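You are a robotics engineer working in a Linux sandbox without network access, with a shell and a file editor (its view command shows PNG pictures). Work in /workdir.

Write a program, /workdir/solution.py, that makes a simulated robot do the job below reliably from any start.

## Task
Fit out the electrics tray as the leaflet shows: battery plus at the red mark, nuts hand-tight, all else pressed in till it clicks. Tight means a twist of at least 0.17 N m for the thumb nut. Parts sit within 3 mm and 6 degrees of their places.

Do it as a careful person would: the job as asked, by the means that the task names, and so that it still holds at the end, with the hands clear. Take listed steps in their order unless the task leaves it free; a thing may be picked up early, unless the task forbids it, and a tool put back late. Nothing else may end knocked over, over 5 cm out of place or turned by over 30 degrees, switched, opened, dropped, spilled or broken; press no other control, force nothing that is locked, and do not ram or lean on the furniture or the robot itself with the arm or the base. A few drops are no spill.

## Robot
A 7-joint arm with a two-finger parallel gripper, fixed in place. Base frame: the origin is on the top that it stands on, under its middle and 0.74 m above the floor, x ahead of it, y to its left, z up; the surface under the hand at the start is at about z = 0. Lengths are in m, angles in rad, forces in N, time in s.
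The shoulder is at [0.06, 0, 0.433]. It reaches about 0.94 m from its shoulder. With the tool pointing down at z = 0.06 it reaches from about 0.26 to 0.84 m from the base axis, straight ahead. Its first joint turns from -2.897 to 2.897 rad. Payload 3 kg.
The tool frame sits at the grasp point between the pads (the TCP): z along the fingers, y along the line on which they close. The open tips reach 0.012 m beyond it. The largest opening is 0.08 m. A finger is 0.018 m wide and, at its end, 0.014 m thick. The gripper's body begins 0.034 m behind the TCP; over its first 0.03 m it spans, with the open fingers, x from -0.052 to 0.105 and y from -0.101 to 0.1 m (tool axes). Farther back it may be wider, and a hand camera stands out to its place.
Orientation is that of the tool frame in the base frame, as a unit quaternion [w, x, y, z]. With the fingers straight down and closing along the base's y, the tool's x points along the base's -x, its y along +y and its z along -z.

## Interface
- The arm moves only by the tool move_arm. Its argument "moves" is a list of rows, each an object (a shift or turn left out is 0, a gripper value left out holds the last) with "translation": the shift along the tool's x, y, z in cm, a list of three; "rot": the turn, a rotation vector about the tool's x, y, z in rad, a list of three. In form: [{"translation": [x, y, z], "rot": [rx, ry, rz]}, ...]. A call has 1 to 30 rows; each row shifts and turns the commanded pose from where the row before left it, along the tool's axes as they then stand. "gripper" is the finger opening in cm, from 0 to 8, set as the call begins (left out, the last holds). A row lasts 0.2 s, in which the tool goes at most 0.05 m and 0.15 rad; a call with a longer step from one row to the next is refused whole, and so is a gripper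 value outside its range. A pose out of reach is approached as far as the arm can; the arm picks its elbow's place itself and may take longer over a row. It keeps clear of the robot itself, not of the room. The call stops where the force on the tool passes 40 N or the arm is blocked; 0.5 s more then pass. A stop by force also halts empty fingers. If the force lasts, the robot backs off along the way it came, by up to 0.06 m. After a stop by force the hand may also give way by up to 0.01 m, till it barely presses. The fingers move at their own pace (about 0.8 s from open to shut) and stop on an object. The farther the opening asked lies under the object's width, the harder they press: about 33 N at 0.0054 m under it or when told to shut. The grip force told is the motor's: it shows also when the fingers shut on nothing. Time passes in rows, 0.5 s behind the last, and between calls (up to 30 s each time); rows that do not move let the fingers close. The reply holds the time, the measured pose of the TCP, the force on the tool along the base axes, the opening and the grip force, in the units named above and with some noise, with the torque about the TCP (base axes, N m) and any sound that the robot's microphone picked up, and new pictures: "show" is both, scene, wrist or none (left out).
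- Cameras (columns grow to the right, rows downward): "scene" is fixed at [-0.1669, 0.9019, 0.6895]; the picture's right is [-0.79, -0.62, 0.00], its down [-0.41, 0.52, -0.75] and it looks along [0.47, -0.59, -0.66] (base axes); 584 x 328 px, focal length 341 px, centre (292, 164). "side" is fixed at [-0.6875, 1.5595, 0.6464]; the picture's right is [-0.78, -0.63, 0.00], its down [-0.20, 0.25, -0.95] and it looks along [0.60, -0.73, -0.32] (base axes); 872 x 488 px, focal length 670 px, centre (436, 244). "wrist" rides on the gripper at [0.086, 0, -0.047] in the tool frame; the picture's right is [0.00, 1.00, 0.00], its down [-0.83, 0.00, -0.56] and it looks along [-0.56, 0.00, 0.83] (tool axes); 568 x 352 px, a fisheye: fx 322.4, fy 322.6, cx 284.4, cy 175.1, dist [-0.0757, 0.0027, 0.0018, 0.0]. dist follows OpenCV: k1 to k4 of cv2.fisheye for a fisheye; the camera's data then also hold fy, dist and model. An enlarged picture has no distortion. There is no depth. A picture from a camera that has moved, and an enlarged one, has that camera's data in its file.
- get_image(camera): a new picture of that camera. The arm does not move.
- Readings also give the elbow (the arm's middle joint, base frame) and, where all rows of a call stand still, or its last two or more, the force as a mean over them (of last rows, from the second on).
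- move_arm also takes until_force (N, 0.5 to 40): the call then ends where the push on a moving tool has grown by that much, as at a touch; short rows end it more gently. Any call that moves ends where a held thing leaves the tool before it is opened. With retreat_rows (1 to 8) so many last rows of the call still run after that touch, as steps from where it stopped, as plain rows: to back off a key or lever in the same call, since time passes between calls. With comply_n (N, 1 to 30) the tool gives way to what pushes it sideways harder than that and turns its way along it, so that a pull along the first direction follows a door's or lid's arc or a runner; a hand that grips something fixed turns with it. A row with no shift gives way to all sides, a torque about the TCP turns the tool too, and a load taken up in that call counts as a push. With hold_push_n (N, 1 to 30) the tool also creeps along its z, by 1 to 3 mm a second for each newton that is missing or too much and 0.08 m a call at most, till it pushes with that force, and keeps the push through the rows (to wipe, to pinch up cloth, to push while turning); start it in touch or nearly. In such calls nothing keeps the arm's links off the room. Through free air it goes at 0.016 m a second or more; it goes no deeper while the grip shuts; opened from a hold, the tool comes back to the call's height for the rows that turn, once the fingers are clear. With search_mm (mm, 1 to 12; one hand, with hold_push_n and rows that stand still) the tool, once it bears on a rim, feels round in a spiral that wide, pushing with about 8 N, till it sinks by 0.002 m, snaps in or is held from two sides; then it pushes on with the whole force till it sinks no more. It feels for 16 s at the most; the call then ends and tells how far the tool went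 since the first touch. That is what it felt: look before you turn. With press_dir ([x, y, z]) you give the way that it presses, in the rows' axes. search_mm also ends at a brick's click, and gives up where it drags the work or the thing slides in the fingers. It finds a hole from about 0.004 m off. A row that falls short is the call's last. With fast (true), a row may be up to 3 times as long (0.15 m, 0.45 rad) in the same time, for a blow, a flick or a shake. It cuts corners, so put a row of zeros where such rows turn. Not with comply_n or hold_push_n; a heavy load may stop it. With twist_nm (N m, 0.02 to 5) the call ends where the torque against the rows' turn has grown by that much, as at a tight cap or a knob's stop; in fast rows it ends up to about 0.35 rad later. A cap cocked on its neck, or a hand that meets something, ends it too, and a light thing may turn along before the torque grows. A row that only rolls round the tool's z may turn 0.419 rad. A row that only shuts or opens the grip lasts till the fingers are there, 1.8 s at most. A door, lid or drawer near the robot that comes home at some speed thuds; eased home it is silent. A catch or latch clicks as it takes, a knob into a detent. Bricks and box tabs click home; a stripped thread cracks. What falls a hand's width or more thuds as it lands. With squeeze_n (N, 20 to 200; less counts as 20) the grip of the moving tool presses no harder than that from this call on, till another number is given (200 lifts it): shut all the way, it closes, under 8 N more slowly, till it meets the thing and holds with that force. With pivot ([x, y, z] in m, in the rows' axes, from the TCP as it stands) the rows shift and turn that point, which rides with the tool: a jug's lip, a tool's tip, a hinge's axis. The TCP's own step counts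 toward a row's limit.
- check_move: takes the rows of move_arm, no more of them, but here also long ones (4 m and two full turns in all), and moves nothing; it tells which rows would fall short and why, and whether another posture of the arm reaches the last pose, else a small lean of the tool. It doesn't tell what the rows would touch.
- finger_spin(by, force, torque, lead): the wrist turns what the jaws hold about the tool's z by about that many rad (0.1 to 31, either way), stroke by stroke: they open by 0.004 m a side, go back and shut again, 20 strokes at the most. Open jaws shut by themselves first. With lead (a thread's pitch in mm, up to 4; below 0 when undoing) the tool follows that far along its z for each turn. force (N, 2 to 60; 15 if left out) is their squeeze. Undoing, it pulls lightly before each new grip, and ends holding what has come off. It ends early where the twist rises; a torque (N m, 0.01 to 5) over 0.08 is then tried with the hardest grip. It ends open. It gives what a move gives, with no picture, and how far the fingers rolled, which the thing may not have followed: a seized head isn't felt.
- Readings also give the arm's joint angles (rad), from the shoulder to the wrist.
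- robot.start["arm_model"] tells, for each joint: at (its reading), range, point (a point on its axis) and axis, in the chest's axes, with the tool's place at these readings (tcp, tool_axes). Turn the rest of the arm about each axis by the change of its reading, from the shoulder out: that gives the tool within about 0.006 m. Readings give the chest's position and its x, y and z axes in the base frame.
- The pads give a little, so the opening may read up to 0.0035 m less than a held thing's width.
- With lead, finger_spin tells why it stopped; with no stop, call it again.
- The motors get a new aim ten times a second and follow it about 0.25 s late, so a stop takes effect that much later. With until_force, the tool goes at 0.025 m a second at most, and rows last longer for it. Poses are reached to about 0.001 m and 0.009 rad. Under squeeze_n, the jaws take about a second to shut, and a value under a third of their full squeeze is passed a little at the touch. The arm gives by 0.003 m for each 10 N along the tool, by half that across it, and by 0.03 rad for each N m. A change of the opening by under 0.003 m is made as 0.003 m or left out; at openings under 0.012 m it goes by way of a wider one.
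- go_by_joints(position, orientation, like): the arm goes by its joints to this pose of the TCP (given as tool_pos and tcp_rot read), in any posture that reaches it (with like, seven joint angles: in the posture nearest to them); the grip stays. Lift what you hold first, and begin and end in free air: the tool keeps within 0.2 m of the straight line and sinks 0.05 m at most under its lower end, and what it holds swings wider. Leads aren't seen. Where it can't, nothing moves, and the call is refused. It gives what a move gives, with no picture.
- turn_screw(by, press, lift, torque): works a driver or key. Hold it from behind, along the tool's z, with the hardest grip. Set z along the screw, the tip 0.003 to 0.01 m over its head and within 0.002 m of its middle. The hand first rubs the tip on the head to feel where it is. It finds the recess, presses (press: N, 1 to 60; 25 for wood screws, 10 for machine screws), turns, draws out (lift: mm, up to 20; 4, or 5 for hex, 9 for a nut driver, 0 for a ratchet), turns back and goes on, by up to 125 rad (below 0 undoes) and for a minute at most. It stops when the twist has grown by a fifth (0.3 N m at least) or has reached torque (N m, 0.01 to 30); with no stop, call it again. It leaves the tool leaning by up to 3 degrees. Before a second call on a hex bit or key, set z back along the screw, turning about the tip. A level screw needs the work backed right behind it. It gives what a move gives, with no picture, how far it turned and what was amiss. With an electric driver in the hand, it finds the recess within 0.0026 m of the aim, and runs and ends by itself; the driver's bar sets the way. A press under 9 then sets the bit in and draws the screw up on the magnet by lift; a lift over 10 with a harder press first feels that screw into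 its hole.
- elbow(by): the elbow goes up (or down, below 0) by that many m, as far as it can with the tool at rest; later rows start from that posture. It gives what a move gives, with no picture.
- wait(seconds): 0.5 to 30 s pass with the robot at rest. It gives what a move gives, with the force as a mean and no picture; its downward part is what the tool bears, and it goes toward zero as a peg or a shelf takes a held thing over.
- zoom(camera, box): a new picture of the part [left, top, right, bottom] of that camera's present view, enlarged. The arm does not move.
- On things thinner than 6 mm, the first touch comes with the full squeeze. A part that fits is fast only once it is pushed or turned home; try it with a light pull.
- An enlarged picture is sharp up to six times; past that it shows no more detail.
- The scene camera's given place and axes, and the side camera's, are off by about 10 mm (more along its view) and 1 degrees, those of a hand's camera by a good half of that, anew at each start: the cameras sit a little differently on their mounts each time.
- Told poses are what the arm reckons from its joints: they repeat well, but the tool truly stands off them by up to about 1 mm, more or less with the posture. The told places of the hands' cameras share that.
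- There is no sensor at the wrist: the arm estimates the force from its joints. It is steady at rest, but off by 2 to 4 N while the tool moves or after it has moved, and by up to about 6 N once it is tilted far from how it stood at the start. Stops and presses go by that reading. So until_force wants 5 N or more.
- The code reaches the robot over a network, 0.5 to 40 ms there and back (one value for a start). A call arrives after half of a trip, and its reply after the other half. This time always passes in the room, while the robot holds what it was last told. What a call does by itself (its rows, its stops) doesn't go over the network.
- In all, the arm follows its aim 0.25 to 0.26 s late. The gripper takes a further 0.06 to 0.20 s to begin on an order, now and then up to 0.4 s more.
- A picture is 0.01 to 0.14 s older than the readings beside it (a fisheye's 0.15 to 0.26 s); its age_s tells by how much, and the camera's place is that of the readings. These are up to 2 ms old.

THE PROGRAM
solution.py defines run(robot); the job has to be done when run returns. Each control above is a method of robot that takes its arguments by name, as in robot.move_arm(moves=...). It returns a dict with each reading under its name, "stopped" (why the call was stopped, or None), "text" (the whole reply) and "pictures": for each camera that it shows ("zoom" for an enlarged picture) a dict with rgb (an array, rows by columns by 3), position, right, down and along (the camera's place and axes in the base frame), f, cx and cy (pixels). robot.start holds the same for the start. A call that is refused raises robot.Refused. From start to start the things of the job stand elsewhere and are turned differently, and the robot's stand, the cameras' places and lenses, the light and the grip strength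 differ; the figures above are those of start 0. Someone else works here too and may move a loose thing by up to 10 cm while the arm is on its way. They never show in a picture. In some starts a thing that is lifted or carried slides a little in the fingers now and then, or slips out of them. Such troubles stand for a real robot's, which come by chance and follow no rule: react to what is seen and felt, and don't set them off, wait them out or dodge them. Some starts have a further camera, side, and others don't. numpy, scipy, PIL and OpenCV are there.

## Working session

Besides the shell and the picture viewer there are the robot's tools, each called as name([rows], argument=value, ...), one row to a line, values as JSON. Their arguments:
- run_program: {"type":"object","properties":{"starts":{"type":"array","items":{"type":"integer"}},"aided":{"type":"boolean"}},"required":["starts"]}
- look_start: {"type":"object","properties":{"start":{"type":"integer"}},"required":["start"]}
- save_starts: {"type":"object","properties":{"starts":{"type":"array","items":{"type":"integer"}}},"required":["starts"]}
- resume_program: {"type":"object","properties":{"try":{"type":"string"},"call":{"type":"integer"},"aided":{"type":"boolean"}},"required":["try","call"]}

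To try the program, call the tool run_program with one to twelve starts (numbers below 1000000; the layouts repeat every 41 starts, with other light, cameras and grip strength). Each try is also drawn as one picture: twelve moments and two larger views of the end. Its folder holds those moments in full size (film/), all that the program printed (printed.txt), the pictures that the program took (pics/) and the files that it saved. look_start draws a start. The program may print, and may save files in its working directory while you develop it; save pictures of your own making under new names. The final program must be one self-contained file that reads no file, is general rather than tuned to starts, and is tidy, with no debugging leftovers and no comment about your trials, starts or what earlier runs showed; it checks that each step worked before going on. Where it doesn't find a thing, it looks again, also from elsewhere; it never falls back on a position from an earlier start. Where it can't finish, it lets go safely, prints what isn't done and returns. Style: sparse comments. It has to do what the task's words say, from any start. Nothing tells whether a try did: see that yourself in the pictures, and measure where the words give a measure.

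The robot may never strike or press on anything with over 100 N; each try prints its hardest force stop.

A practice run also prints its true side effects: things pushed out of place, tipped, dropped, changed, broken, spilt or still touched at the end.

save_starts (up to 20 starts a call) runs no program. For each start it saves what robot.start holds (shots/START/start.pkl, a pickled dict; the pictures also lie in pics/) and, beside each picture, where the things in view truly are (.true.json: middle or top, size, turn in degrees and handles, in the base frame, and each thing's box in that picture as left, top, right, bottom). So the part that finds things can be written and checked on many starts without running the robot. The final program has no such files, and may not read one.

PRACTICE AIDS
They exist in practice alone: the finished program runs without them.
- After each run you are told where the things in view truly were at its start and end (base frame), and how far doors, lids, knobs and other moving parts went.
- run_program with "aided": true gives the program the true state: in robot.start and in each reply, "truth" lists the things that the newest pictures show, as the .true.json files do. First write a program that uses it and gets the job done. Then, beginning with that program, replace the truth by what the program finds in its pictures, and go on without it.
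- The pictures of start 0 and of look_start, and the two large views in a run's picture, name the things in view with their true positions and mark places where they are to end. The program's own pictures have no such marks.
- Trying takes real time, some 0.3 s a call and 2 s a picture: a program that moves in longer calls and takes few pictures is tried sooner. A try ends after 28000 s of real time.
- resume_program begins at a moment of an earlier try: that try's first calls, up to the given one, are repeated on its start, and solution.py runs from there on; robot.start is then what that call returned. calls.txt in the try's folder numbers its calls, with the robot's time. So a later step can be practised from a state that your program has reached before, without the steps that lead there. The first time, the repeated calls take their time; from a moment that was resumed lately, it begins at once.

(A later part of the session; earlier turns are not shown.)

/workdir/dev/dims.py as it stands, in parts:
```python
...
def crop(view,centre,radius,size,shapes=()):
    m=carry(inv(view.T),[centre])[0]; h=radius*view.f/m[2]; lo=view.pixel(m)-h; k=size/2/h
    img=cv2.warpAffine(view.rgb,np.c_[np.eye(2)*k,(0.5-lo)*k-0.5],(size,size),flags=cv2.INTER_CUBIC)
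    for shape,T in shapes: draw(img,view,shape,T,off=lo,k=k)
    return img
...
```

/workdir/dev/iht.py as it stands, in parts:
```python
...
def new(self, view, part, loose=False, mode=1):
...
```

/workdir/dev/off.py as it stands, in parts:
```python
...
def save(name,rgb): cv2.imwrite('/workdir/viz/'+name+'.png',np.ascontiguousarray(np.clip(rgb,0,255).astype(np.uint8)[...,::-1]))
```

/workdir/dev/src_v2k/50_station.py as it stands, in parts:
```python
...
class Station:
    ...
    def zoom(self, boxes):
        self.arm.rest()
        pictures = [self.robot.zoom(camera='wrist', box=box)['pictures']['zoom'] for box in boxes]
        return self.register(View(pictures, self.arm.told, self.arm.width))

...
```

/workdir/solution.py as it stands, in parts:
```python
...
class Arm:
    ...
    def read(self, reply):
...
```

```bash
cd /workdir; ls -la solution.py dev/final_067.py; python3 -c "import ast;ast.parse(open('solution.py').read());print('ok')"; diff solution.py dev/final_067.py; wc -l solution.py
```

```text
-rw-r--r-- 1 agent agent 156213 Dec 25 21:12 dev/final_067.py
-rw-r--r-- 1 agent agent 156342 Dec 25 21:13 solution.py
ok
1842c1842
<         self.moves = self.parks = self.setbacks = self.misses = self.glances = 0
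---
>         self.moves = self.parks = self.setbacks = self.misses = 0
2616,2617c2616
<         part.glances += 1
<         if not (self.sighted(part, [view]) or (part.glances > 2 and part is self.inspected)):
---
>         if not self.sighted(part, [view]):
2625c2624
<             if difference(kind, part.T, before) < 0.5 or part.glances > 2:
---
>             if difference(kind, part.T, before) < 0.5:
2638c2637
<         part.sure, part.glances, idle = False, 0, arm.force[2]
---
>         part.sure, idle = False, arm.force[2]
3179 solution.py
```

run_program(starts=[309,313,314,315,316,317,318,319,320,321,322])

```text
start 309: the program ran to its end; ended at 2251 s after 1414 calls; force stops 2, the hardest at 40 N; side effects: none; picture: runs/068_start309/film.png
truly, at the start (base frame, m): scooter battery middle [0.735, 0.177, 0.056], turned -135.0 degrees; hold-down bar middle [0.685, 0.206, 0.022], turned -137.0 degrees; five amp fuse middle [0.277, -0.143, 0.012], turned 2.0 degrees; ten amp fuse middle [0.337, -0.025, 0.012], turned 134.0 degrees; fifteen amp fuse middle [0.302, -0.168, 0.012], turned 43.0 degrees; ten amp fuse middle [0.251, -0.221, 0.012], turned -147.0 degrees; twenty amp fuse middle [0.294, -0.271, 0.007], turned -136.0 degrees; thirty amp fuse middle [0.283, -0.245, 0.012], turned -98.0 degrees; thumb nut middle [0.656, 0.297, 0.017], turned 83.0 degrees; thumb nut middle [0.56, 0.246, 0.017], turned 133.0 degrees; terminal cap middle [0.757, 0.367, 0.008], turned 6.0 degrees; terminal cap middle [0.815, 0.273, 0.008], turned -110.0 degrees; square relay middle [0.507, -0.152, 0.012], turned 92.0 degrees; square relay middle [0.403, -0.187, 0.028], turned 177.0 degrees; ignition unit middle [0.584, -0.087, 0.012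], turned 87.0 degrees; finned regulator middle [0.339, -0.226, 0.028], turned -135.0 degrees
truly, at the end (base frame, m): scooter battery middle [0.543, 0.058, 0.072], turned -135.0 degrees; hold-down bar middle [0.549, 0.051, 0.116], turned -135.0 degrees; five amp fuse middle [0.513, 0.177, 0.034], turned -134.0 degrees; ten amp fuse middle [0.471, 0.135, 0.034], turned 44.0 degrees; fifteen amp fuse middle [0.485, 0.149, 0.034], turned -136.0 degrees; ten amp fuse middle [0.499, 0.163, 0.034], turned -136.0 degrees; twenty amp fuse middle [0.456, 0.121, 0.034], turned -135.0 degrees; thirty amp fuse middle [0.442, 0.106, 0.034], turned -135.0 degrees; thumb nut middle [0.5, 0.002, 0.121], turned -1.0 degrees; thumb nut middle [0.599, 0.101, 0.121], turned 77.0 degrees; terminal cap middle [0.565, 0.092, 0.119], turned -46.0 degrees; terminal cap middle [0.508, 0.036, 0.12], turned 63.0 degrees; square relay middle [0.544, 0.135, 0.044], turned -135.0 degrees; square relay middle [0.498, 0.089, 0.044], turned -135.0 degrees; ignition unit middle [0.444, -0.041, 0.052], turned -136.0 degrees; finned regulator middle [0.375, 0.028, 0.044], turned -135.0 degrees
The tray is fitted out.

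start 313: the program ran to its end; ended at 1787 s after 1107 calls; force stops 0; side effects: none; picture: runs/068_start313/film.png
truly, at the start (base frame, m): scooter battery middle [0.765, 0.249, 0.056], turned -141.0 degrees; hold-down bar middle [0.701, 0.298, 0.02], turned -150.0 degrees; five amp fuse middle [0.205, -0.191, 0.007], turned -135.0 degrees; ten amp fuse middle [0.301, -0.018, 0.018], turned -135.0 degrees; fifteen amp fuse middle [0.358, -0.275, 0.003], turned -22.0 degrees; ten amp fuse middle [0.257, -0.062, 0.018], turned -135.0 degrees; twenty amp fuse middle [0.236, -0.107, 0.012], turned 128.0 degrees; thirty amp fuse middle [0.213, -0.105, 0.018], turned -135.0 degrees; thumb nut middle [0.666, 0.401, 0.012], turned -45.0 degrees; thumb nut middle [0.583, 0.272, 0.017], turned -135.0 degrees; terminal cap middle [0.704, 0.434, 0.008], turned -157.0 degrees; terminal cap middle [0.552, 0.327, 0.017], turned 149.0 degrees; square relay middle [0.511, -0.077, 0.012], turned -49.0 degrees; square relay middle [0.29, -0.113, 0.028], turned -135.0 degrees; ignition unit middle [0.574, -0.026, 0.012], turned -47.0 degrees; finned regulator middle [0.276, -0.226, 0.028], turned -9.0 degrees
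truly, at the end (base frame, m): scooter battery middle [0.508, 0.093, 0.072], turned -135.0 degrees; hold-down bar middle [0.515, 0.087, 0.116], turned -135.0 degrees; five amp fuse middle [0.478, 0.213, 0.034], turned 45.0 degrees; ten amp fuse middle [0.435, 0.17, 0.034], turned 45.0 degrees; fifteen amp fuse middle [0.449, 0.184, 0.034], turned 46.0 degrees; ten amp fuse middle [0.464, 0.198, 0.034], turned -135.0 degrees; twenty amp fuse middle [0.421, 0.156, 0.034], turned 44.0 degrees; thirty amp fuse middle [0.407, 0.142, 0.034], turned 45.0 degrees; thumb nut middle [0.465, 0.037, 0.121], turned -48.0 degrees; thumb nut middle [0.564, 0.136, 0.121], turned 155.0 degrees; terminal cap middle [0.53, 0.128, 0.119], turned 125.0 degrees; terminal cap middle [0.473, 0.071, 0.119], turned 59.0 degrees; square relay middle [0.509, 0.17, 0.044], turned 46.0 degrees; square relay middle [0.463, 0.124, 0.044], turned -136.0 degrees; ignition unit middle [0.409, -0.006, 0.052], turned 46.0 degrees; finned regulator middle [0.34, 0.064, 0.044], turned -135.0 degrees
The tray is fitted out.

start 314: the program ran to its end; ended at 1685 s after 1052 calls; force stops 0; side effects: none; picture: runs/068_start314/film.png
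truly, at the start (base frame, m): scooter battery middle [0.67, -0.357, 0.056], turned 116.0 degrees; hold-down bar middle [0.559, -0.262, 0.015], turned 94.0 degrees; five amp fuse middle [0.107, -0.275, 0.018], turned 180.0 degrees; ten amp fuse middle [0.2, -0.275, 0.018], turned 180.0 degrees; fifteen amp fuse middle [0.085, -0.32, 0.012], turned 25.0 degrees; ten amp fuse middle [0.138, -0.275, 0.018], turned 180.0 degrees; twenty amp fuse middle [0.041, -0.42, 0.012], turned 57.0 degrees; thirty amp fuse middle [0.076, -0.275, 0.018], turned 180.0 degrees; thumb nut middle [0.691, -0.234, 0.017], turned 1.0 degrees; thumb nut middle [0.607, -0.257, 0.017], turned 17.0 degrees; terminal cap middle [0.736, -0.143, 0.008], turned -48.0 degrees; terminal cap middle [0.749, -0.381, 0.008], turned 117.0 degrees; square relay middle [0.372, -0.475, 0.012], turned 79.0 degrees; square relay middle [0.125, -0.335, 0.028], turned -180.0 degrees; ignition unit middle [0.3, -0.472, 0.012], turned 90.0 degrees; finned regulator middle [0.119, -0.407, 0.028], turned 151.0 degrees
truly, at the end (base frame, m): scooter battery middle [0.425, -0.344, 0.072], turned -180.0 degrees; hold-down bar middle [0.425, -0.351, 0.116], turned 0.0 degrees; five amp fuse middle [0.488, -0.237, 0.034], turned 1.0 degrees; ten amp fuse middle [0.428, -0.237, 0.034], turned -1.0 degrees; fifteen amp fuse middle [0.448, -0.237, 0.034], turned 180.0 degrees; ten amp fuse middle [0.468, -0.237, 0.034], turned 0.0 degrees; twenty amp fuse middle [0.408, -0.237, 0.034], turned 179.0 degrees; thirty amp fuse middle [0.388, -0.237, 0.034], turned 0.0 degrees; thumb nut middle [0.355, -0.352, 0.121], turned 36.0 degrees; thumb nut middle [0.495, -0.352, 0.121], turned -153.0 degrees; terminal cap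 middle [0.465, -0.334, 0.119], turned -99.0 degrees; terminal cap middle [0.385, -0.334, 0.119], turned -15.0 degrees; square relay middle [0.48, -0.289, 0.044], turned 180.0 degrees; square relay middle [0.415, -0.289, 0.044], turned 179.0 degrees; ignition unit middle [0.285, -0.343, 0.052], turned 0.0 degrees; finned regulator middle [0.285, -0.245, 0.044], turned 180.0 degrees
Setback: the fingers met something beside the 20 A fuse
Setback: the arm found no way to a place
Setback: the arm was stopped on its way
Setback: the thumb nut slipped from the fingers
The tray is fitted out.

start 315: the program ran to its end; ended at 1892 s after 1210 calls; force stops 0; side effects: none; picture: runs/068_start315/film.png
truly, at the start (base frame, m): scooter battery middle [0.395, 0.545, 0.056], turned -90.0 degrees; hold-down bar middle [0.339, 0.635, 0.015], turned 4.0 degrees; five amp fuse middle [0.308, -0.019, 0.012], turned -91.0 degrees; ten amp fuse middle [0.275, 0.1, 0.018], turned -90.0 degrees; fifteen amp fuse middle [0.275, -0.055, 0.018], turned -90.0 degrees; ten amp fuse middle [0.311, -0.074, 0.012], turned -46.0 degrees; twenty amp fuse middle [0.234, 0.114, 0.012], turned -102.0 degrees; thirty amp fuse middle [0.478, 0.017, 0.003], turned 177.0 degrees; thumb nut middle [0.228, 0.596, 0.017], turned -24.0 degrees; thumb nut middle [0.297, 0.491, 0.017], turned 47.0 degrees; terminal cap middle [0.142, 0.584, 0.008], turned 143.0 degrees; square relay middle [0.415, 0.252, 0.021], turned 79.0 degrees; square relay middle [0.335, 0.025, 0.028], turned -90.0 degrees; ignition unit middle [0.4, 0.075, 0.036], turned -90.0 degrees; finned regulator middle [0.382, -0.124, 0.021], turned -5.0 degrees; round flasher middle [0.443, -0.073, 0.032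], turned 79.0 degrees
truly, at the end (base frame, m): scooter battery middle [0.345, 0.325, 0.072], turned -90.0 degrees; hold-down bar middle [0.354, 0.324, 0.116], turned 90.0 degrees; five amp fuse middle [0.239, 0.387, 0.034], turned 91.0 degrees; ten amp fuse middle [0.239, 0.327, 0.034], turned -90.0 degrees; fifteen amp fuse middle [0.239, 0.347, 0.034], turned -89.0 degrees; ten amp fuse middle [0.239, 0.367, 0.034], turned 90.0 degrees; twenty amp fuse middle [0.239, 0.307, 0.034], turned 90.0 degrees; thirty amp fuse middle [0.239, 0.287, 0.034], turned -89.0 degrees; thumb nut middle [0.354, 0.255, 0.121], turned 50.0 degrees; thumb nut middle [0.354, 0.395, 0.121], turned -145.0 degrees; terminal cap middle [0.336, 0.365, 0.119], turned -174.0 degrees; terminal cap middle [0.336, 0.285, 0.119], turned -15.0 degrees; square relay middle [0.291, 0.379, 0.044], turned 90.0 degrees; square relay middle [0.291, 0.314, 0.044], turned 90.0 degrees; ignition unit middle [0.346, 0.185, 0.052], turned 90.0 degrees; finned regulator middle [0.248, 0.184, 0.044], turned 90.0 degrees
Setback: the arm found no way to a place
Setback: the arm found no way to a place
The tray is fitted out.

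start 316: the program ran to its end; ended at 1846 s after 1160 calls; force stops 0; side effects: none; picture: runs/068_start316/film.png
truly, at the start (base frame, m): scooter battery middle [0.395, 0.445, 0.056], turned -90.0 degrees; hold-down bar middle [0.325, 0.445, 0.022], turned -90.0 degrees; five amp fuse middle [0.275, -0.093, 0.018], turned -90.0 degrees; ten amp fuse middle [0.373, -0.089, 0.012], turned -87.0 degrees; fifteen amp fuse middle [0.307, -0.18, 0.012], turned -84.0 degrees; ten amp fuse middle [0.308, -0.036, 0.012], turned -14.0 degrees; twenty amp fuse middle [0.275, -0.031, 0.018], turned -90.0 degrees; thirty amp fuse middle [0.275, -0.124, 0.018], turned -90.0 degrees; thumb nut middle [0.227, 0.489, 0.017], turned 61.0 degrees; thumb nut middle [0.27, 0.405, 0.017], turned -90.0 degrees; terminal cap middle [0.172, 0.576, 0.008], turned 64.0 degrees; terminal cap middle [0.211, 0.368, 0.017], turned 20.0 degrees; square relay middle [0.473, 0.031, 0.012], turned 137.0 degrees; square relay middle [0.463, -0.116, 0.012], turned 0.0 degrees; ignition unit middle [0.4, -0.025, 0.036], turned -90.0 degrees; finned regulator middle [0.397, -0.173, 0.028], turned -120.0 degrees
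truly, at the end (base frame, m): scooter battery middle [0.344, 0.225, 0.072], turned -90.0 degrees; hold-down bar middle [0.352, 0.226, 0.116], turned 90.0 degrees; five amp fuse middle [0.237, 0.288, 0.034], turned 92.0 degrees; ten amp fuse middle [0.237, 0.228, 0.034], turned 90.0 degrees; fifteen amp fuse middle [0.237, 0.248, 0.034], turned 90.0 degrees; ten amp fuse middle [0.237, 0.268, 0.034], turned -90.0 degrees; twenty amp fuse middle [0.237, 0.208, 0.034], turned -89.0 degrees; thirty amp fuse middle [0.237, 0.188, 0.035], turned -90.0 degrees; thumb nut middle [0.352, 0.155, 0.121], turned -114.0 degrees; thumb nut middle [0.352, 0.295, 0.121], turned -171.0 degrees; terminal cap middle [0.335, 0.265, 0.119], turned 49.0 degrees; terminal cap middle [0.334, 0.185, 0.119], turned -118.0 degrees; square relay middle [0.289, 0.28, 0.044], turned -91.0 degrees; square relay middle [0.29, 0.215, 0.044], turned 90.0 degrees; ignition unit middle [0.343, 0.085, 0.052], turned 90.0 degrees; finned regulator middle [0.245, 0.085, 0.044], turned -90.0 degrees
Setback: the arm was stopped on its way
Setback: the 10 A fuse slipped from the fingers
Setback: a place is out of reach
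The tray is fitted out.

start 317: the program ran to its end; ended at 1941 s after 1279 calls; force stops 0; side effects: none; picture: runs/068_start317/film.png
truly, at the start (base frame, m): scooter battery middle [0.665, 0.106, 0.056], turned -135.0 degrees; hold-down bar middle [0.615, 0.155, 0.022], turned -135.0 degrees; five amp fuse middle [0.286, -0.251, 0.012], turned -88.0 degrees; ten amp fuse middle [0.284, -0.143, 0.012], turned -108.0 degrees; fifteen amp fuse middle [0.156, -0.233, 0.018], turned -135.0 degrees; ten amp fuse middle [0.216, -0.311, 0.012], turned -9.0 degrees; twenty amp fuse middle [0.241, -0.35, 0.012], turned -125.0 degrees; thirty amp fuse middle [0.314, -0.274, 0.012], turned 121.0 degrees; thumb nut middle [0.608, 0.226, 0.017], turned -135.0 degrees; thumb nut middle [0.557, 0.185, 0.017], turned -85.0 degrees; terminal cap middle [0.475, 0.395, 0.008], turned -34.0 degrees; terminal cap middle [0.652, 0.245, 0.017], turned -172.0 degrees; square relay middle [0.545, -0.046, 0.021], turned 45.0 degrees; square relay middle [0.255, -0.219, 0.028], turned -135.0 degrees; ignition unit middle [0.473, -0.2, 0.012], turned 26.0 degrees; finned regulator middle [0.269, -0.297, 0.028], turned -135.0 degrees
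truly, at the end (base frame, m): scooter battery middle [0.473, -0.014, 0.072], turned -135.0 degrees; hold-down bar middle [0.479, -0.021, 0.116], turned -135.0 degrees; five amp fuse middle [0.442, 0.106, 0.034], turned 45.0 degrees; ten amp fuse middle [0.4, 0.064, 0.034], turned 45.0 degrees; fifteen amp fuse middle [0.414, 0.078, 0.034], turned 45.0 degrees; ten amp fuse middle [0.428, 0.092, 0.034], turned 44.0 degrees; twenty amp fuse middle [0.386, 0.05, 0.034], turned 46.0 degrees; thirty amp fuse middle [0.372, 0.035, 0.034], turned -135.0 degrees; thumb nut middle [0.43, -0.069, 0.121], turned 168.0 degrees; thumb nut middle [0.529, 0.03, 0.121], turned -1.0 degrees; terminal cap middle [0.495, 0.021, 0.119], turned 88.0 degrees; terminal cap middle [0.438, -0.035, 0.119], turned -52.0 degrees; square relay middle [0.473, 0.064, 0.044], turned -135.0 degrees; square relay middle [0.428, 0.018, 0.044], turned 45.0 degrees; ignition unit middle [0.374, -0.112, 0.052], turned 45.0 degrees; finned regulator middle [0.304, -0.043, 0.044], turned -135.0 degrees
The tray is fitted out.

start 318: the program ran to its end; ended at 1870 s after 1184 calls; force stops 1, the hardest at 40 N; side effects: none; picture: runs/068_start318/film.png
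truly, at the start (base frame, m): scooter battery middle [0.395, 0.645, 0.056], turned -90.0 degrees; hold-down bar middle [0.322, 0.674, 0.022], turned -95.0 degrees; five amp fuse middle [0.309, 0.214, 0.012], turned 50.0 degrees; ten amp fuse middle [0.383, 0.126, 0.012], turned 172.0 degrees; fifteen amp fuse middle [0.275, 0.045, 0.018], turned -90.0 degrees; ten amp fuse middle [0.334, 0.02, 0.012], turned -106.0 degrees; twenty amp fuse middle [0.475, 0.084, 0.003], turned 31.0 degrees; thirty amp fuse middle [0.374, 0.025, 0.012], turned -97.0 degrees; thumb nut middle [0.27, 0.69, 0.017], turned -90.0 degrees; thumb nut middle [0.27, 0.605, 0.017], turned -90.0 degrees; terminal cap middle [0.121, 0.669, 0.008], turned -92.0 degrees; terminal cap middle [0.204, 0.571, 0.017], turned 152.0 degrees; square relay middle [0.467, 0.257, 0.012], turned 8.0 degrees; square relay middle [0.335, 0.125, 0.028], turned -90.0 degrees; ignition unit middle [0.484, 0.332, 0.028], turned 180.0 degrees; finned regulator middle [0.4, 0.08, 0.028], turned -90.0 degrees
truly, at the end (base frame, m): scooter battery middle [0.343, 0.426, 0.072], turned -90.0 degrees; hold-down bar middle [0.352, 0.425, 0.116], turned 90.0 degrees; five amp fuse middle [0.237, 0.488, 0.034], turned 90.0 degrees; ten amp fuse middle [0.237, 0.428, 0.034], turned 89.0 degrees; fifteen amp fuse middle [0.237, 0.448, 0.034], turned -91.0 degrees; twenty amp fuse middle [0.237, 0.408, 0.034], turned -90.0 degrees; thirty amp fuse middle [0.237, 0.388, 0.034], turned -90.0 degrees; thumb nut middle [0.352, 0.355, 0.121], turned -24.0 degrees; thumb nut middle [0.352, 0.495, 0.121], turned 6.0 degrees; terminal cap middle [0.334, 0.466, 0.119], turned 75.0 degrees; terminal cap middle [0.334, 0.386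, 0.119], turned -115.0 degrees; square relay middle [0.289, 0.48, 0.044], turned 90.0 degrees; square relay middle [0.289, 0.415, 0.044], turned 90.0 degrees; ignition unit middle [0.343, 0.285, 0.052], turned -90.0 degrees; finned regulator middle [0.245, 0.285, 0.044], turned -90.0 degrees; round flasher middle [0.289, 0.35, 0.046], turned 162.0 degrees
Setback: the arm was stopped on its way
Setback: the 5 A fuse slipped from the fingers
The tray is fitted out.

start 319: the program ran to its end; ended at 1881 s after 1182 calls; force stops 1, the hardest at 40 N; side effects: none; picture: runs/068_start319/film.png
truly, at the start (base frame, m): scooter battery middle [0.645, -0.345, 0.056], turned 180.0 degrees; hold-down bar middle [0.645, -0.275, 0.022], turned 180.0 degrees; five amp fuse middle [0.109, -0.333, 0.012], turned -146.0 degrees; ten amp fuse middle [0.191, -0.248, 0.012], turned -103.0 degrees; thumb nut middle [0.703, -0.194, 0.017], turned 144.0 degrees; thumb nut middle [0.605, -0.22, 0.017], turned -180.0 degrees; terminal cap middle [0.688, -0.059, 0.008], turned 78.0 degrees; terminal cap middle [0.557, -0.244, 0.017], turned 177.0 degrees; square relay middle [0.19, -0.285, 0.028], turned 180.0 degrees; square relay middle [0.125, -0.285, 0.028], turned 180.0 degrees; ignition unit middle [0.329, -0.431, 0.012], turned -115.0 degrees; finned regulator middle [0.04, -0.355, 0.028], turned -44.0 degrees; round flasher middle [0.06, -0.285, 0.03], turned 180.0 degrees; fuse cover middle [0.125, -0.163, 0.021], turned 180.0 degrees; electrics tray middle [0.38, -0.235, 0.07], turned 180.0 degrees; electrics board middle [0.38, -0.26, 0.012], turned 180.0 degrees
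truly, at the end (base frame, m): scooter battery middle [0.425, -0.294, 0.072], turned 180.0 degrees; hold-down bar middle [0.426, -0.302, 0.116], turned -180.0 degrees; five amp fuse middle [0.488, -0.187, 0.034], turned 0.0 degrees; ten amp fuse middle [0.428, -0.187, 0.034], turned 0.0 degrees; fifteen amp fuse middle [0.448, -0.187, 0.034], turned -179.0 degrees; ten amp fuse middle [0.468, -0.187, 0.034], turned 0.0 degrees; twenty amp fuse middle [0.408, -0.187, 0.034], turned 0.0 degrees; thirty amp fuse middle [0.388, -0.187, 0.034], turned -180.0 degrees; thumb nut middle [0.355, -0.302, 0.121], turned 132.0 degrees; thumb nut middle [0.495, -0.302, 0.121], turned -175.0 degrees; terminal cap middle [0.465, -0.285, 0.119], turned 35.0 degrees; terminal cap middle [0.385, -0.284, 0.119], turned -94.0 degrees; square relay middle [0.48, -0.239, 0.044], turned 0.0 degrees; square relay middle [0.415, -0.239, 0.044], turned 0.0 degrees; ignition unit middle [0.285, -0.293, 0.052], turned -179.0 degrees; finned regulator middle [0.285, -0.195, 0.044], turned 180.0 degrees
Setback: the fingers missed the 30 A fuse
Setback: there is no clear way to a place
Setback: the fingers missed the 20 A fuse
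The tray is fitted out.

start 320: the program ran to its end; ended at 2132 s after 1354 calls; force stops 2, the hardest at 40 N; side effects: none; picture: runs/068_start320/film.png
truly, at the start (base frame, m): scooter battery middle [0.395, 0.645, 0.056], turned -90.0 degrees; hold-down bar middle [0.218, 0.553, 0.015], turned 3.0 degrees; five amp fuse middle [0.21, 0.188, 0.012], turned 129.0 degrees; ten amp fuse middle [0.304, 0.079, 0.012], turned 13.0 degrees; fifteen amp fuse middle [0.314, 0.159, 0.012], turned 98.0 degrees; ten amp fuse middle [0.488, 0.063, 0.003], turned -9.0 degrees; twenty amp fuse middle [0.345, 0.155, 0.012], turned 9.0 degrees; thirty amp fuse middle [0.296, 0.212, 0.012], turned -80.0 degrees; thumb nut middle [0.229, 0.738, 0.017], turned 25.0 degrees; thumb nut middle [0.328, 0.617, 0.017], turned -116.0 degrees; terminal cap middle [0.276, 0.799, 0.008], turned -76.0 degrees; terminal cap middle [0.264, 0.613, 0.017], turned -121.0 degrees; square relay middle [0.441, 0.261, 0.03], turned 179.0 degrees; square relay middle [0.333, 0.005, 0.018], turned 31.0 degrees; ignition unit middle [0.461, 0.206, 0.027], turned -97.0 degrees; finned regulator middle [0.4, 0.08, 0.028], turned -90.0 degrees
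truly, at the end (base frame, m): scooter battery middle [0.343, 0.425, 0.072], turned -91.0 degrees; hold-down bar middle [0.351, 0.424, 0.116], turned -90.0 degrees; five amp fuse middle [0.237, 0.488, 0.034], turned -90.0 degrees; ten amp fuse middle [0.237, 0.428, 0.034], turned -90.0 degrees; fifteen amp fuse middle [0.237, 0.448, 0.034], turned -90.0 degrees; ten amp fuse middle [0.237, 0.468, 0.034], turned 90.0 degrees; twenty amp fuse middle [0.237, 0.408, 0.034], turned 91.0 degrees; thirty amp fuse middle [0.237, 0.388, 0.034], turned -90.0 degrees; thumb nut middle [0.352, 0.355, 0.121], turned 70.0 degrees; thumb nut middle [0.352, 0.495, 0.121], turned -44.0 degrees; terminal cap middle [0.334, 0.465, 0.119], turned -48.0 degrees; terminal cap middle [0.334, 0.385, 0.119], turned -113.0 degrees; square relay middle [0.289, 0.48, 0.044], turned -90.0 degrees; square relay middle [0.289, 0.415, 0.044], turned 90.0 degrees; ignition unit middle [0.343, 0.285, 0.052], turned -90.0 degrees; finned regulator middle [0.245, 0.285, 0.044], turned 90.0 degrees
Setback: the fingers met something beside the 15 A fuse
The tray is fitted out.

start 321: the program ran to its end; ended at 1848 s after 1166 calls; force stops 0; side effects: none; picture: runs/068_start321/film.png
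truly, at the start (base frame, m): scooter battery middle [0.345, 0.645, 0.056], turned -90.0 degrees; hold-down bar middle [0.275, 0.645, 0.022], turned -90.0 degrees; five amp fuse middle [0.236, 0.023, 0.012], turned -80.0 degrees; ten amp fuse middle [0.286, 0.157, 0.012], turned 84.0 degrees; fifteen amp fuse middle [0.292, 0.021, 0.012], turned -80.0 degrees; ten amp fuse middle [0.371, 0.154, 0.012], turned 163.0 degrees; twenty amp fuse middle [0.225, 0.169, 0.018], turned -90.0 degrees; thirty amp fuse middle [0.442, 0.004, 0.003], turned -164.0 degrees; thumb nut middle [0.22, 0.69, 0.017], turned -90.0 degrees; thumb nut middle [0.174, 0.561, 0.017], turned -98.0 degrees; terminal cap middle [0.223, 0.648, 0.017], turned 176.0 degrees; terminal cap middle [0.232, 0.75, 0.008], turned 120.0 degrees; square relay middle [0.425, 0.234, 0.012], turned 1.0 degrees; square relay middle [0.321, 0.114, 0.021], turned 31.0 degrees; ignition unit middle [0.366, 0.215, 0.036], turned -92.0 degrees; finned regulator middle [0.338, 0.032, 0.028], turned 102.0 degrees
truly, at the end (base frame, m): scooter battery middle [0.294, 0.426, 0.072], turned -90.0 degrees; hold-down bar middle [0.303, 0.426, 0.116], turned 90.0 degrees; five amp fuse middle [0.188, 0.488, 0.034], turned 90.0 degrees; ten amp fuse middle [0.188, 0.428, 0.034], turned -91.0 degrees; fifteen amp fuse middle [0.188, 0.448, 0.034], turned 90.0 degrees; ten amp fuse middle [0.188, 0.468, 0.034], turned -90.0 degrees; twenty amp fuse middle [0.188, 0.408, 0.034], turned -90.0 degrees; thirty amp fuse middle [0.188, 0.388, 0.034], turned -91.0 degrees; thumb nut middle [0.303, 0.355, 0.121], turned -92.0 degrees; thumb nut middle [0.303, 0.495, 0.121], turned 122.0 degrees; terminal cap middle [0.284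, 0.466, 0.119], turned 95.0 degrees; terminal cap middle [0.284, 0.386, 0.119], turned -174.0 degrees; square relay middle [0.24, 0.48, 0.044], turned -90.0 degrees; square relay middle [0.24, 0.415, 0.044], turned 91.0 degrees; ignition unit middle [0.293, 0.285, 0.052], turned -91.0 degrees; finned regulator middle [0.195, 0.285, 0.044], turned -90.0 degrees
Setback: the arm was stopped on its way
Setback: the black cap slipped from the fingers
The tray is fitted out.

start 322: the program ran to its end; ended at 2152 s after 1367 calls; force stops 1, the hardest at 40 N; side effects: none; picture: runs/068_start322/film.png
truly, at the start (base frame, m): scooter battery middle [0.621, -0.387, 0.056], turned -166.0 degrees; hold-down bar middle [0.645, -0.325, 0.022], turned -180.0 degrees; five amp fuse middle [0.212, -0.296, 0.012], turned -171.0 degrees; ten amp fuse middle [0.371, -0.158, 0.003], turned -76.0 degrees; fifteen amp fuse middle [0.045, -0.275, 0.018], turned -180.0 degrees; ten amp fuse middle [0.215, -0.255, 0.012], turned 24.0 degrees; twenty amp fuse middle [0.091, -0.324, 0.012], turned -173.0 degrees; thirty amp fuse middle [0.108, -0.423, 0.012], turned -25.0 degrees; thumb nut middle [0.69, -0.27, 0.017], turned -180.0 degrees; thumb nut middle [0.583, -0.284, 0.017], turned -124.0 degrees; terminal cap middle [0.801, -0.22, 0.008], turned -15.0 degrees; terminal cap middle [0.791, -0.324, 0.008], turned 110.0 degrees; square relay middle [0.167, -0.462, 0.012], turned 76.0 degrees; square relay middle [0.112, -0.373, 0.021], turned -113.0 degrees; ignition unit middle [0.34, -0.477, 0.012], turned 64.0 degrees; finned regulator middle [-0.02, -0.386, 0.021], turned 2.0 degrees
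truly, at the end (base frame, m): scooter battery middle [0.426, -0.343, 0.072], turned -180.0 degrees; hold-down bar middle [0.424, -0.352, 0.116], turned 180.0 degrees; five amp fuse middle [0.488, -0.237, 0.034], turned 0.0 degrees; ten amp fuse middle [0.468, -0.237, 0.034], turned 0.0 degrees; fifteen amp fuse middle [0.448, -0.237, 0.034], turned 0.0 degrees; ten amp fuse middle [0.428, -0.237, 0.034], turned 0.0 degrees; twenty amp fuse middle [0.408, -0.237, 0.034], turned -178.0 degrees; thirty amp fuse middle [0.388, -0.237, 0.034], turned 180.0 degrees; thumb nut middle [0.355, -0.352, 0.121], turned 47.0 degrees; thumb nut middle [0.495, -0.352, 0.121], turned 160.0 degrees; terminal cap middle [0.466, -0.333, 0.119], turned -30.0 degrees; terminal cap middle [0.386, -0.333, 0.119], turned -123.0 degrees; square relay middle [0.415, -0.289, 0.044], turned 180.0 degrees; square relay middle [0.48, -0.289, 0.044], turned 180.0 degrees; ignition unit middle [0.285, -0.343, 0.052], turned -180.0 degrees; finned regulator middle [0.285, -0.245, 0.044], turned 0.0 degrees
Setback: the arm was stopped on its way
Setback: the 10 A fuse slipped from the fingers
Setback: the fingers missed the 10 A fuse
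Setback: the relay slipped from the fingers
Setback: the regulator slipped from the fingers
Setback: a place is out of reach
The tray is fitted out.
```

```bash
cd /workdir; cat > /tmp/sheet.py <<'E'
import glob,sys
from PIL import Image, ImageDraw
def sheet(starts,out):
    W=380;H=260
    im=Image.new('RGB',(W*4,H*len(starts)),'white')
    for r,s in enumerate(starts):
        f=sorted(glob.glob(f'runs/068_start{s}/pics/*zoom.png'),key=lambda p:int(p.split('/')[-1].split('_')[0]))[-4:]
        for c,p in enumerate(f):
            a=Image.open(p).convert('RGB');a.thumbnail((W,H))
            im.paste(a,(c*W,r*H))
        ImageDraw.Draw(im).text((4,r*H+4),str(s),fill='yellow')
    im.save(out)
sheet([309,313,314,315],'/tmp/e1.png');sheet([316,317,318,319],'/tmp/e2.png');sheet([320,321,322],'/tmp/e3.png')
E
python3 /tmp/sheet.py; ls runs/068_start318 runs/068_start318/film; for s in 309 313 314 315 316 317 318 319 320 321 322; do echo "== $s"; grep -i -c thud runs/068_start$s/calls.txt; done; tail -5 runs/068_start318/calls.txt
```

```text
runs/068_start318:
calls.txt
film
film.png
pics
printed.txt
solution.py

runs/068_start318/film:
00_0s.png
01_51s.png
02_133s.png
03_187s.png
04_290s.png
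05_402s.png
06_618s.png
07_852s.png
08_1049s.png
09_1228s.png
10_1607s.png
11_1870s.png
== 309
0
== 313
0
== 314
0
== 315
0
== 316
0
== 317
0
== 318
0
== 319
0
== 320
0
== 321
0
== 322
0
1180 1863.3 s zoom
1181 1866.9 s go_by_joints
1182 1867.9 s wait
1183 1867.9 s zoom
1184 1869.8 s go_by_joints
```

View /tmp/e1.png

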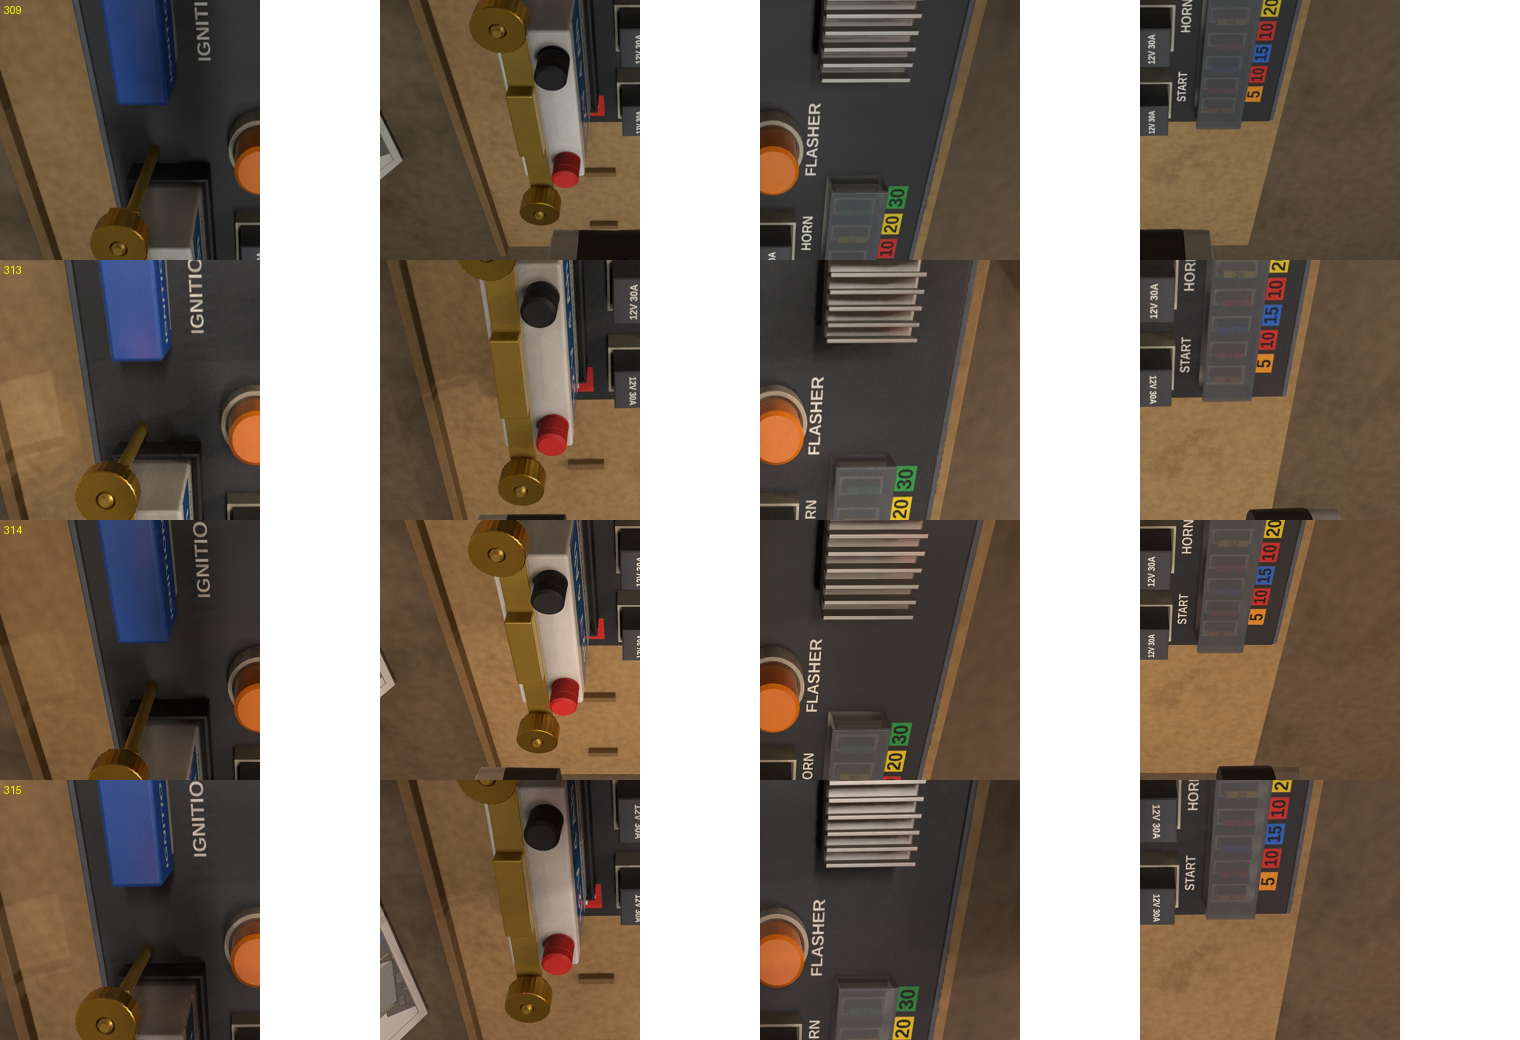

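View /tmp/e2.png

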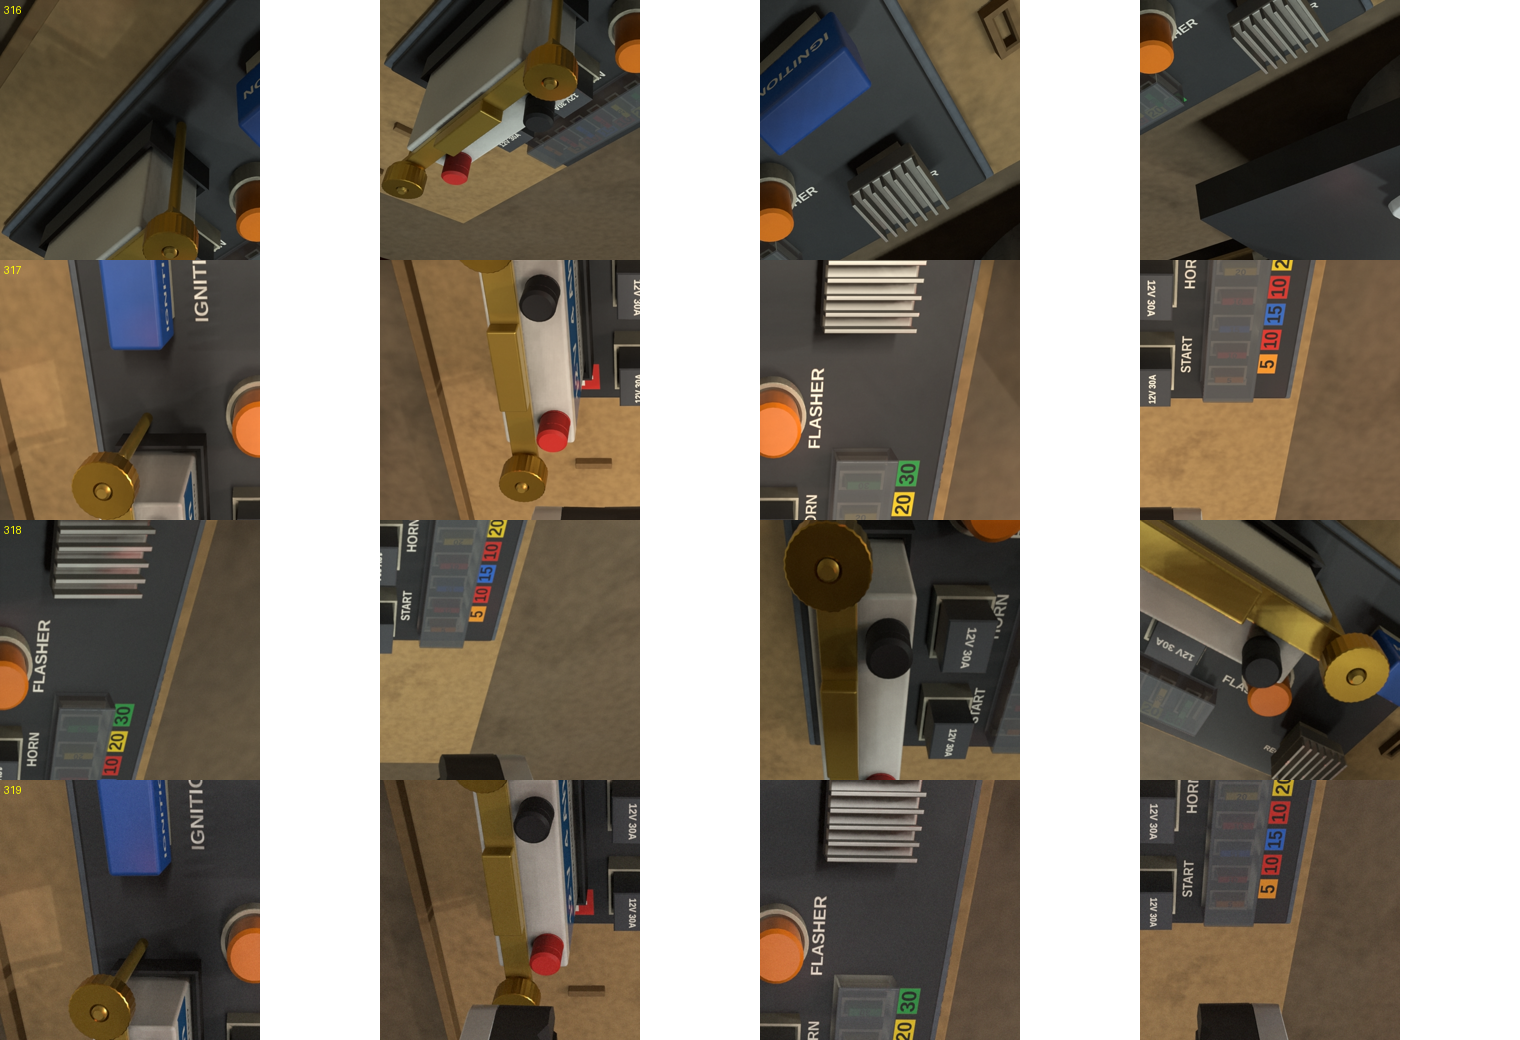

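View /tmp/e3.png

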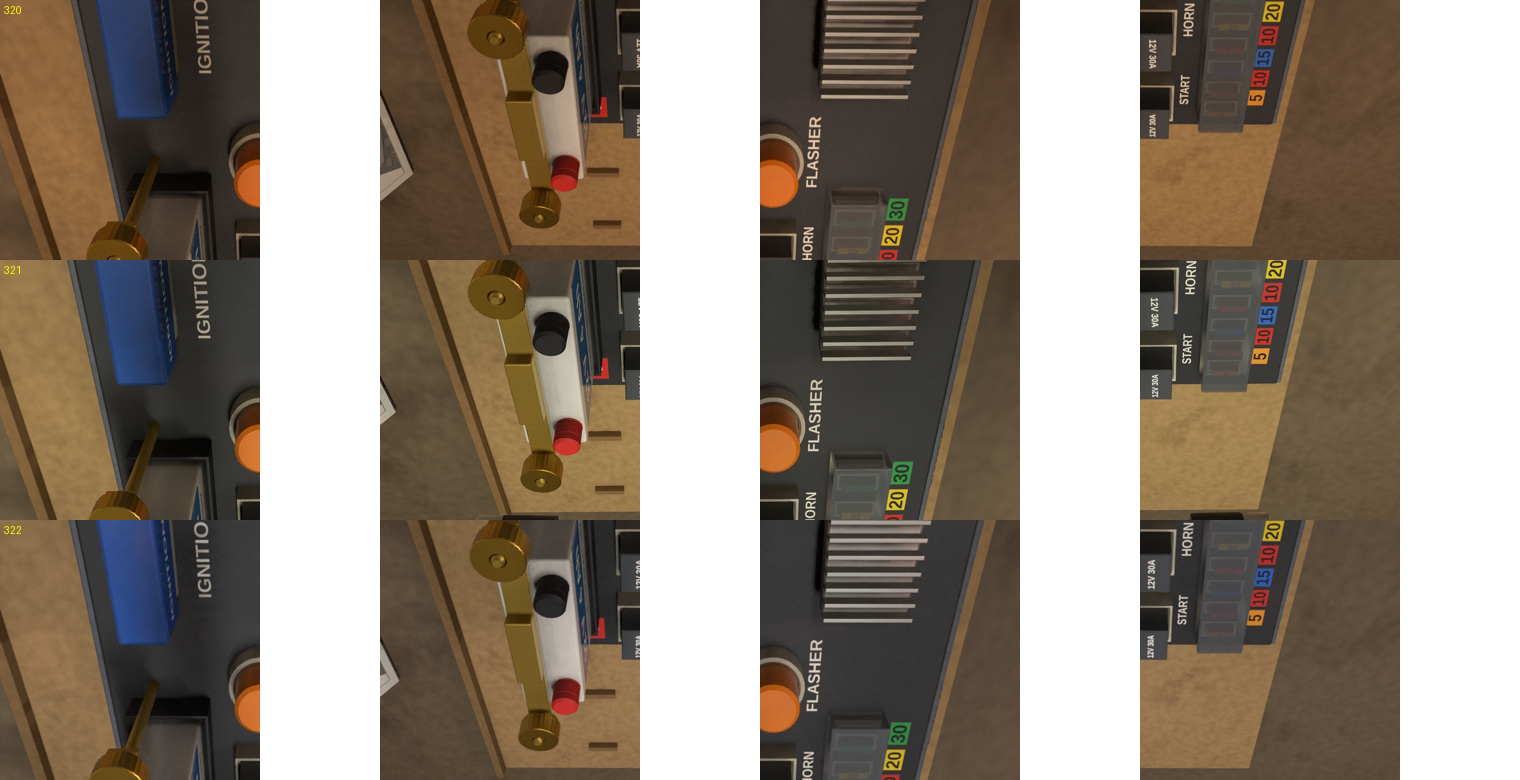

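```bash
cd /workdir; cat > /tmp/s2.py <<'E'
import glob
from PIL import Image
def last(s,k):
    return sorted(glob.glob(f'runs/068_start{s}/pics/*zoom.png'),key=lambda p:int(p.split('/')[-1].split('_')[0]))[k]
a=Image.open(last(318,-3)).convert('RGB');b=Image.open(last(316,-3)).convert('RGB')
print(a.size,b.size)
w,h=a.size
a=a.crop((0,0,int(w*.6),int(h*.6))).resize((750,750),Image.LANCZOS).point(lambda v:min(255,int(v*1.7)))
b=b.resize((750,750),Image.LANCZOS).point(lambda v:min(255,int(v*1.7)))
im=Image.new('RGB',(1500,750));im.paste(a,(0,0));im.paste(b,(750,0));im.save('/tmp/e4.png')
E
python3 /tmp/s2.py; cmp solution.py runs/068_start318/solution.py && echo same; grep -n -E "open\(|np\.load|imread|imwrite|pickle|truth|\.save\(" solution.py; grep -n "#" solution.py | head -30; grep -n "finger_spin" solution.py
```

```text
(568, 568) (568, 568)
same
27:# ---------------------------------------------------------------- geometry
179:# ---------------------------------------------------------------- the arm
342:        if norm(held_to[:3, 3] - self.aim[:3, 3]) > 3:  # near its own body the robot cuts a move short unasked
422:# ---------------------------------------------------------------- seeing
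821:# ---------------------------------------------------------------- the bench
975:# ---------------------------------------------------------------- the parts
1110:# ---------------------------------------------------------------- finding parts in pictures
1295:# ---------------------------------------------------------------- moving about and looking
1599:# ---------------------------------------------------------------- choosing grips
1760:        if self.kind is REGULATOR:  # seen across the fins, one fin is easily taken for the next
2266:# ---------------------------------------------------------------- keeping track of the parts
2530:# ---------------------------------------------------------------- handling the parts
387:        reply = self.robot.finger_spin(by=angle, force=60, torque=0.25, lead=1)
```

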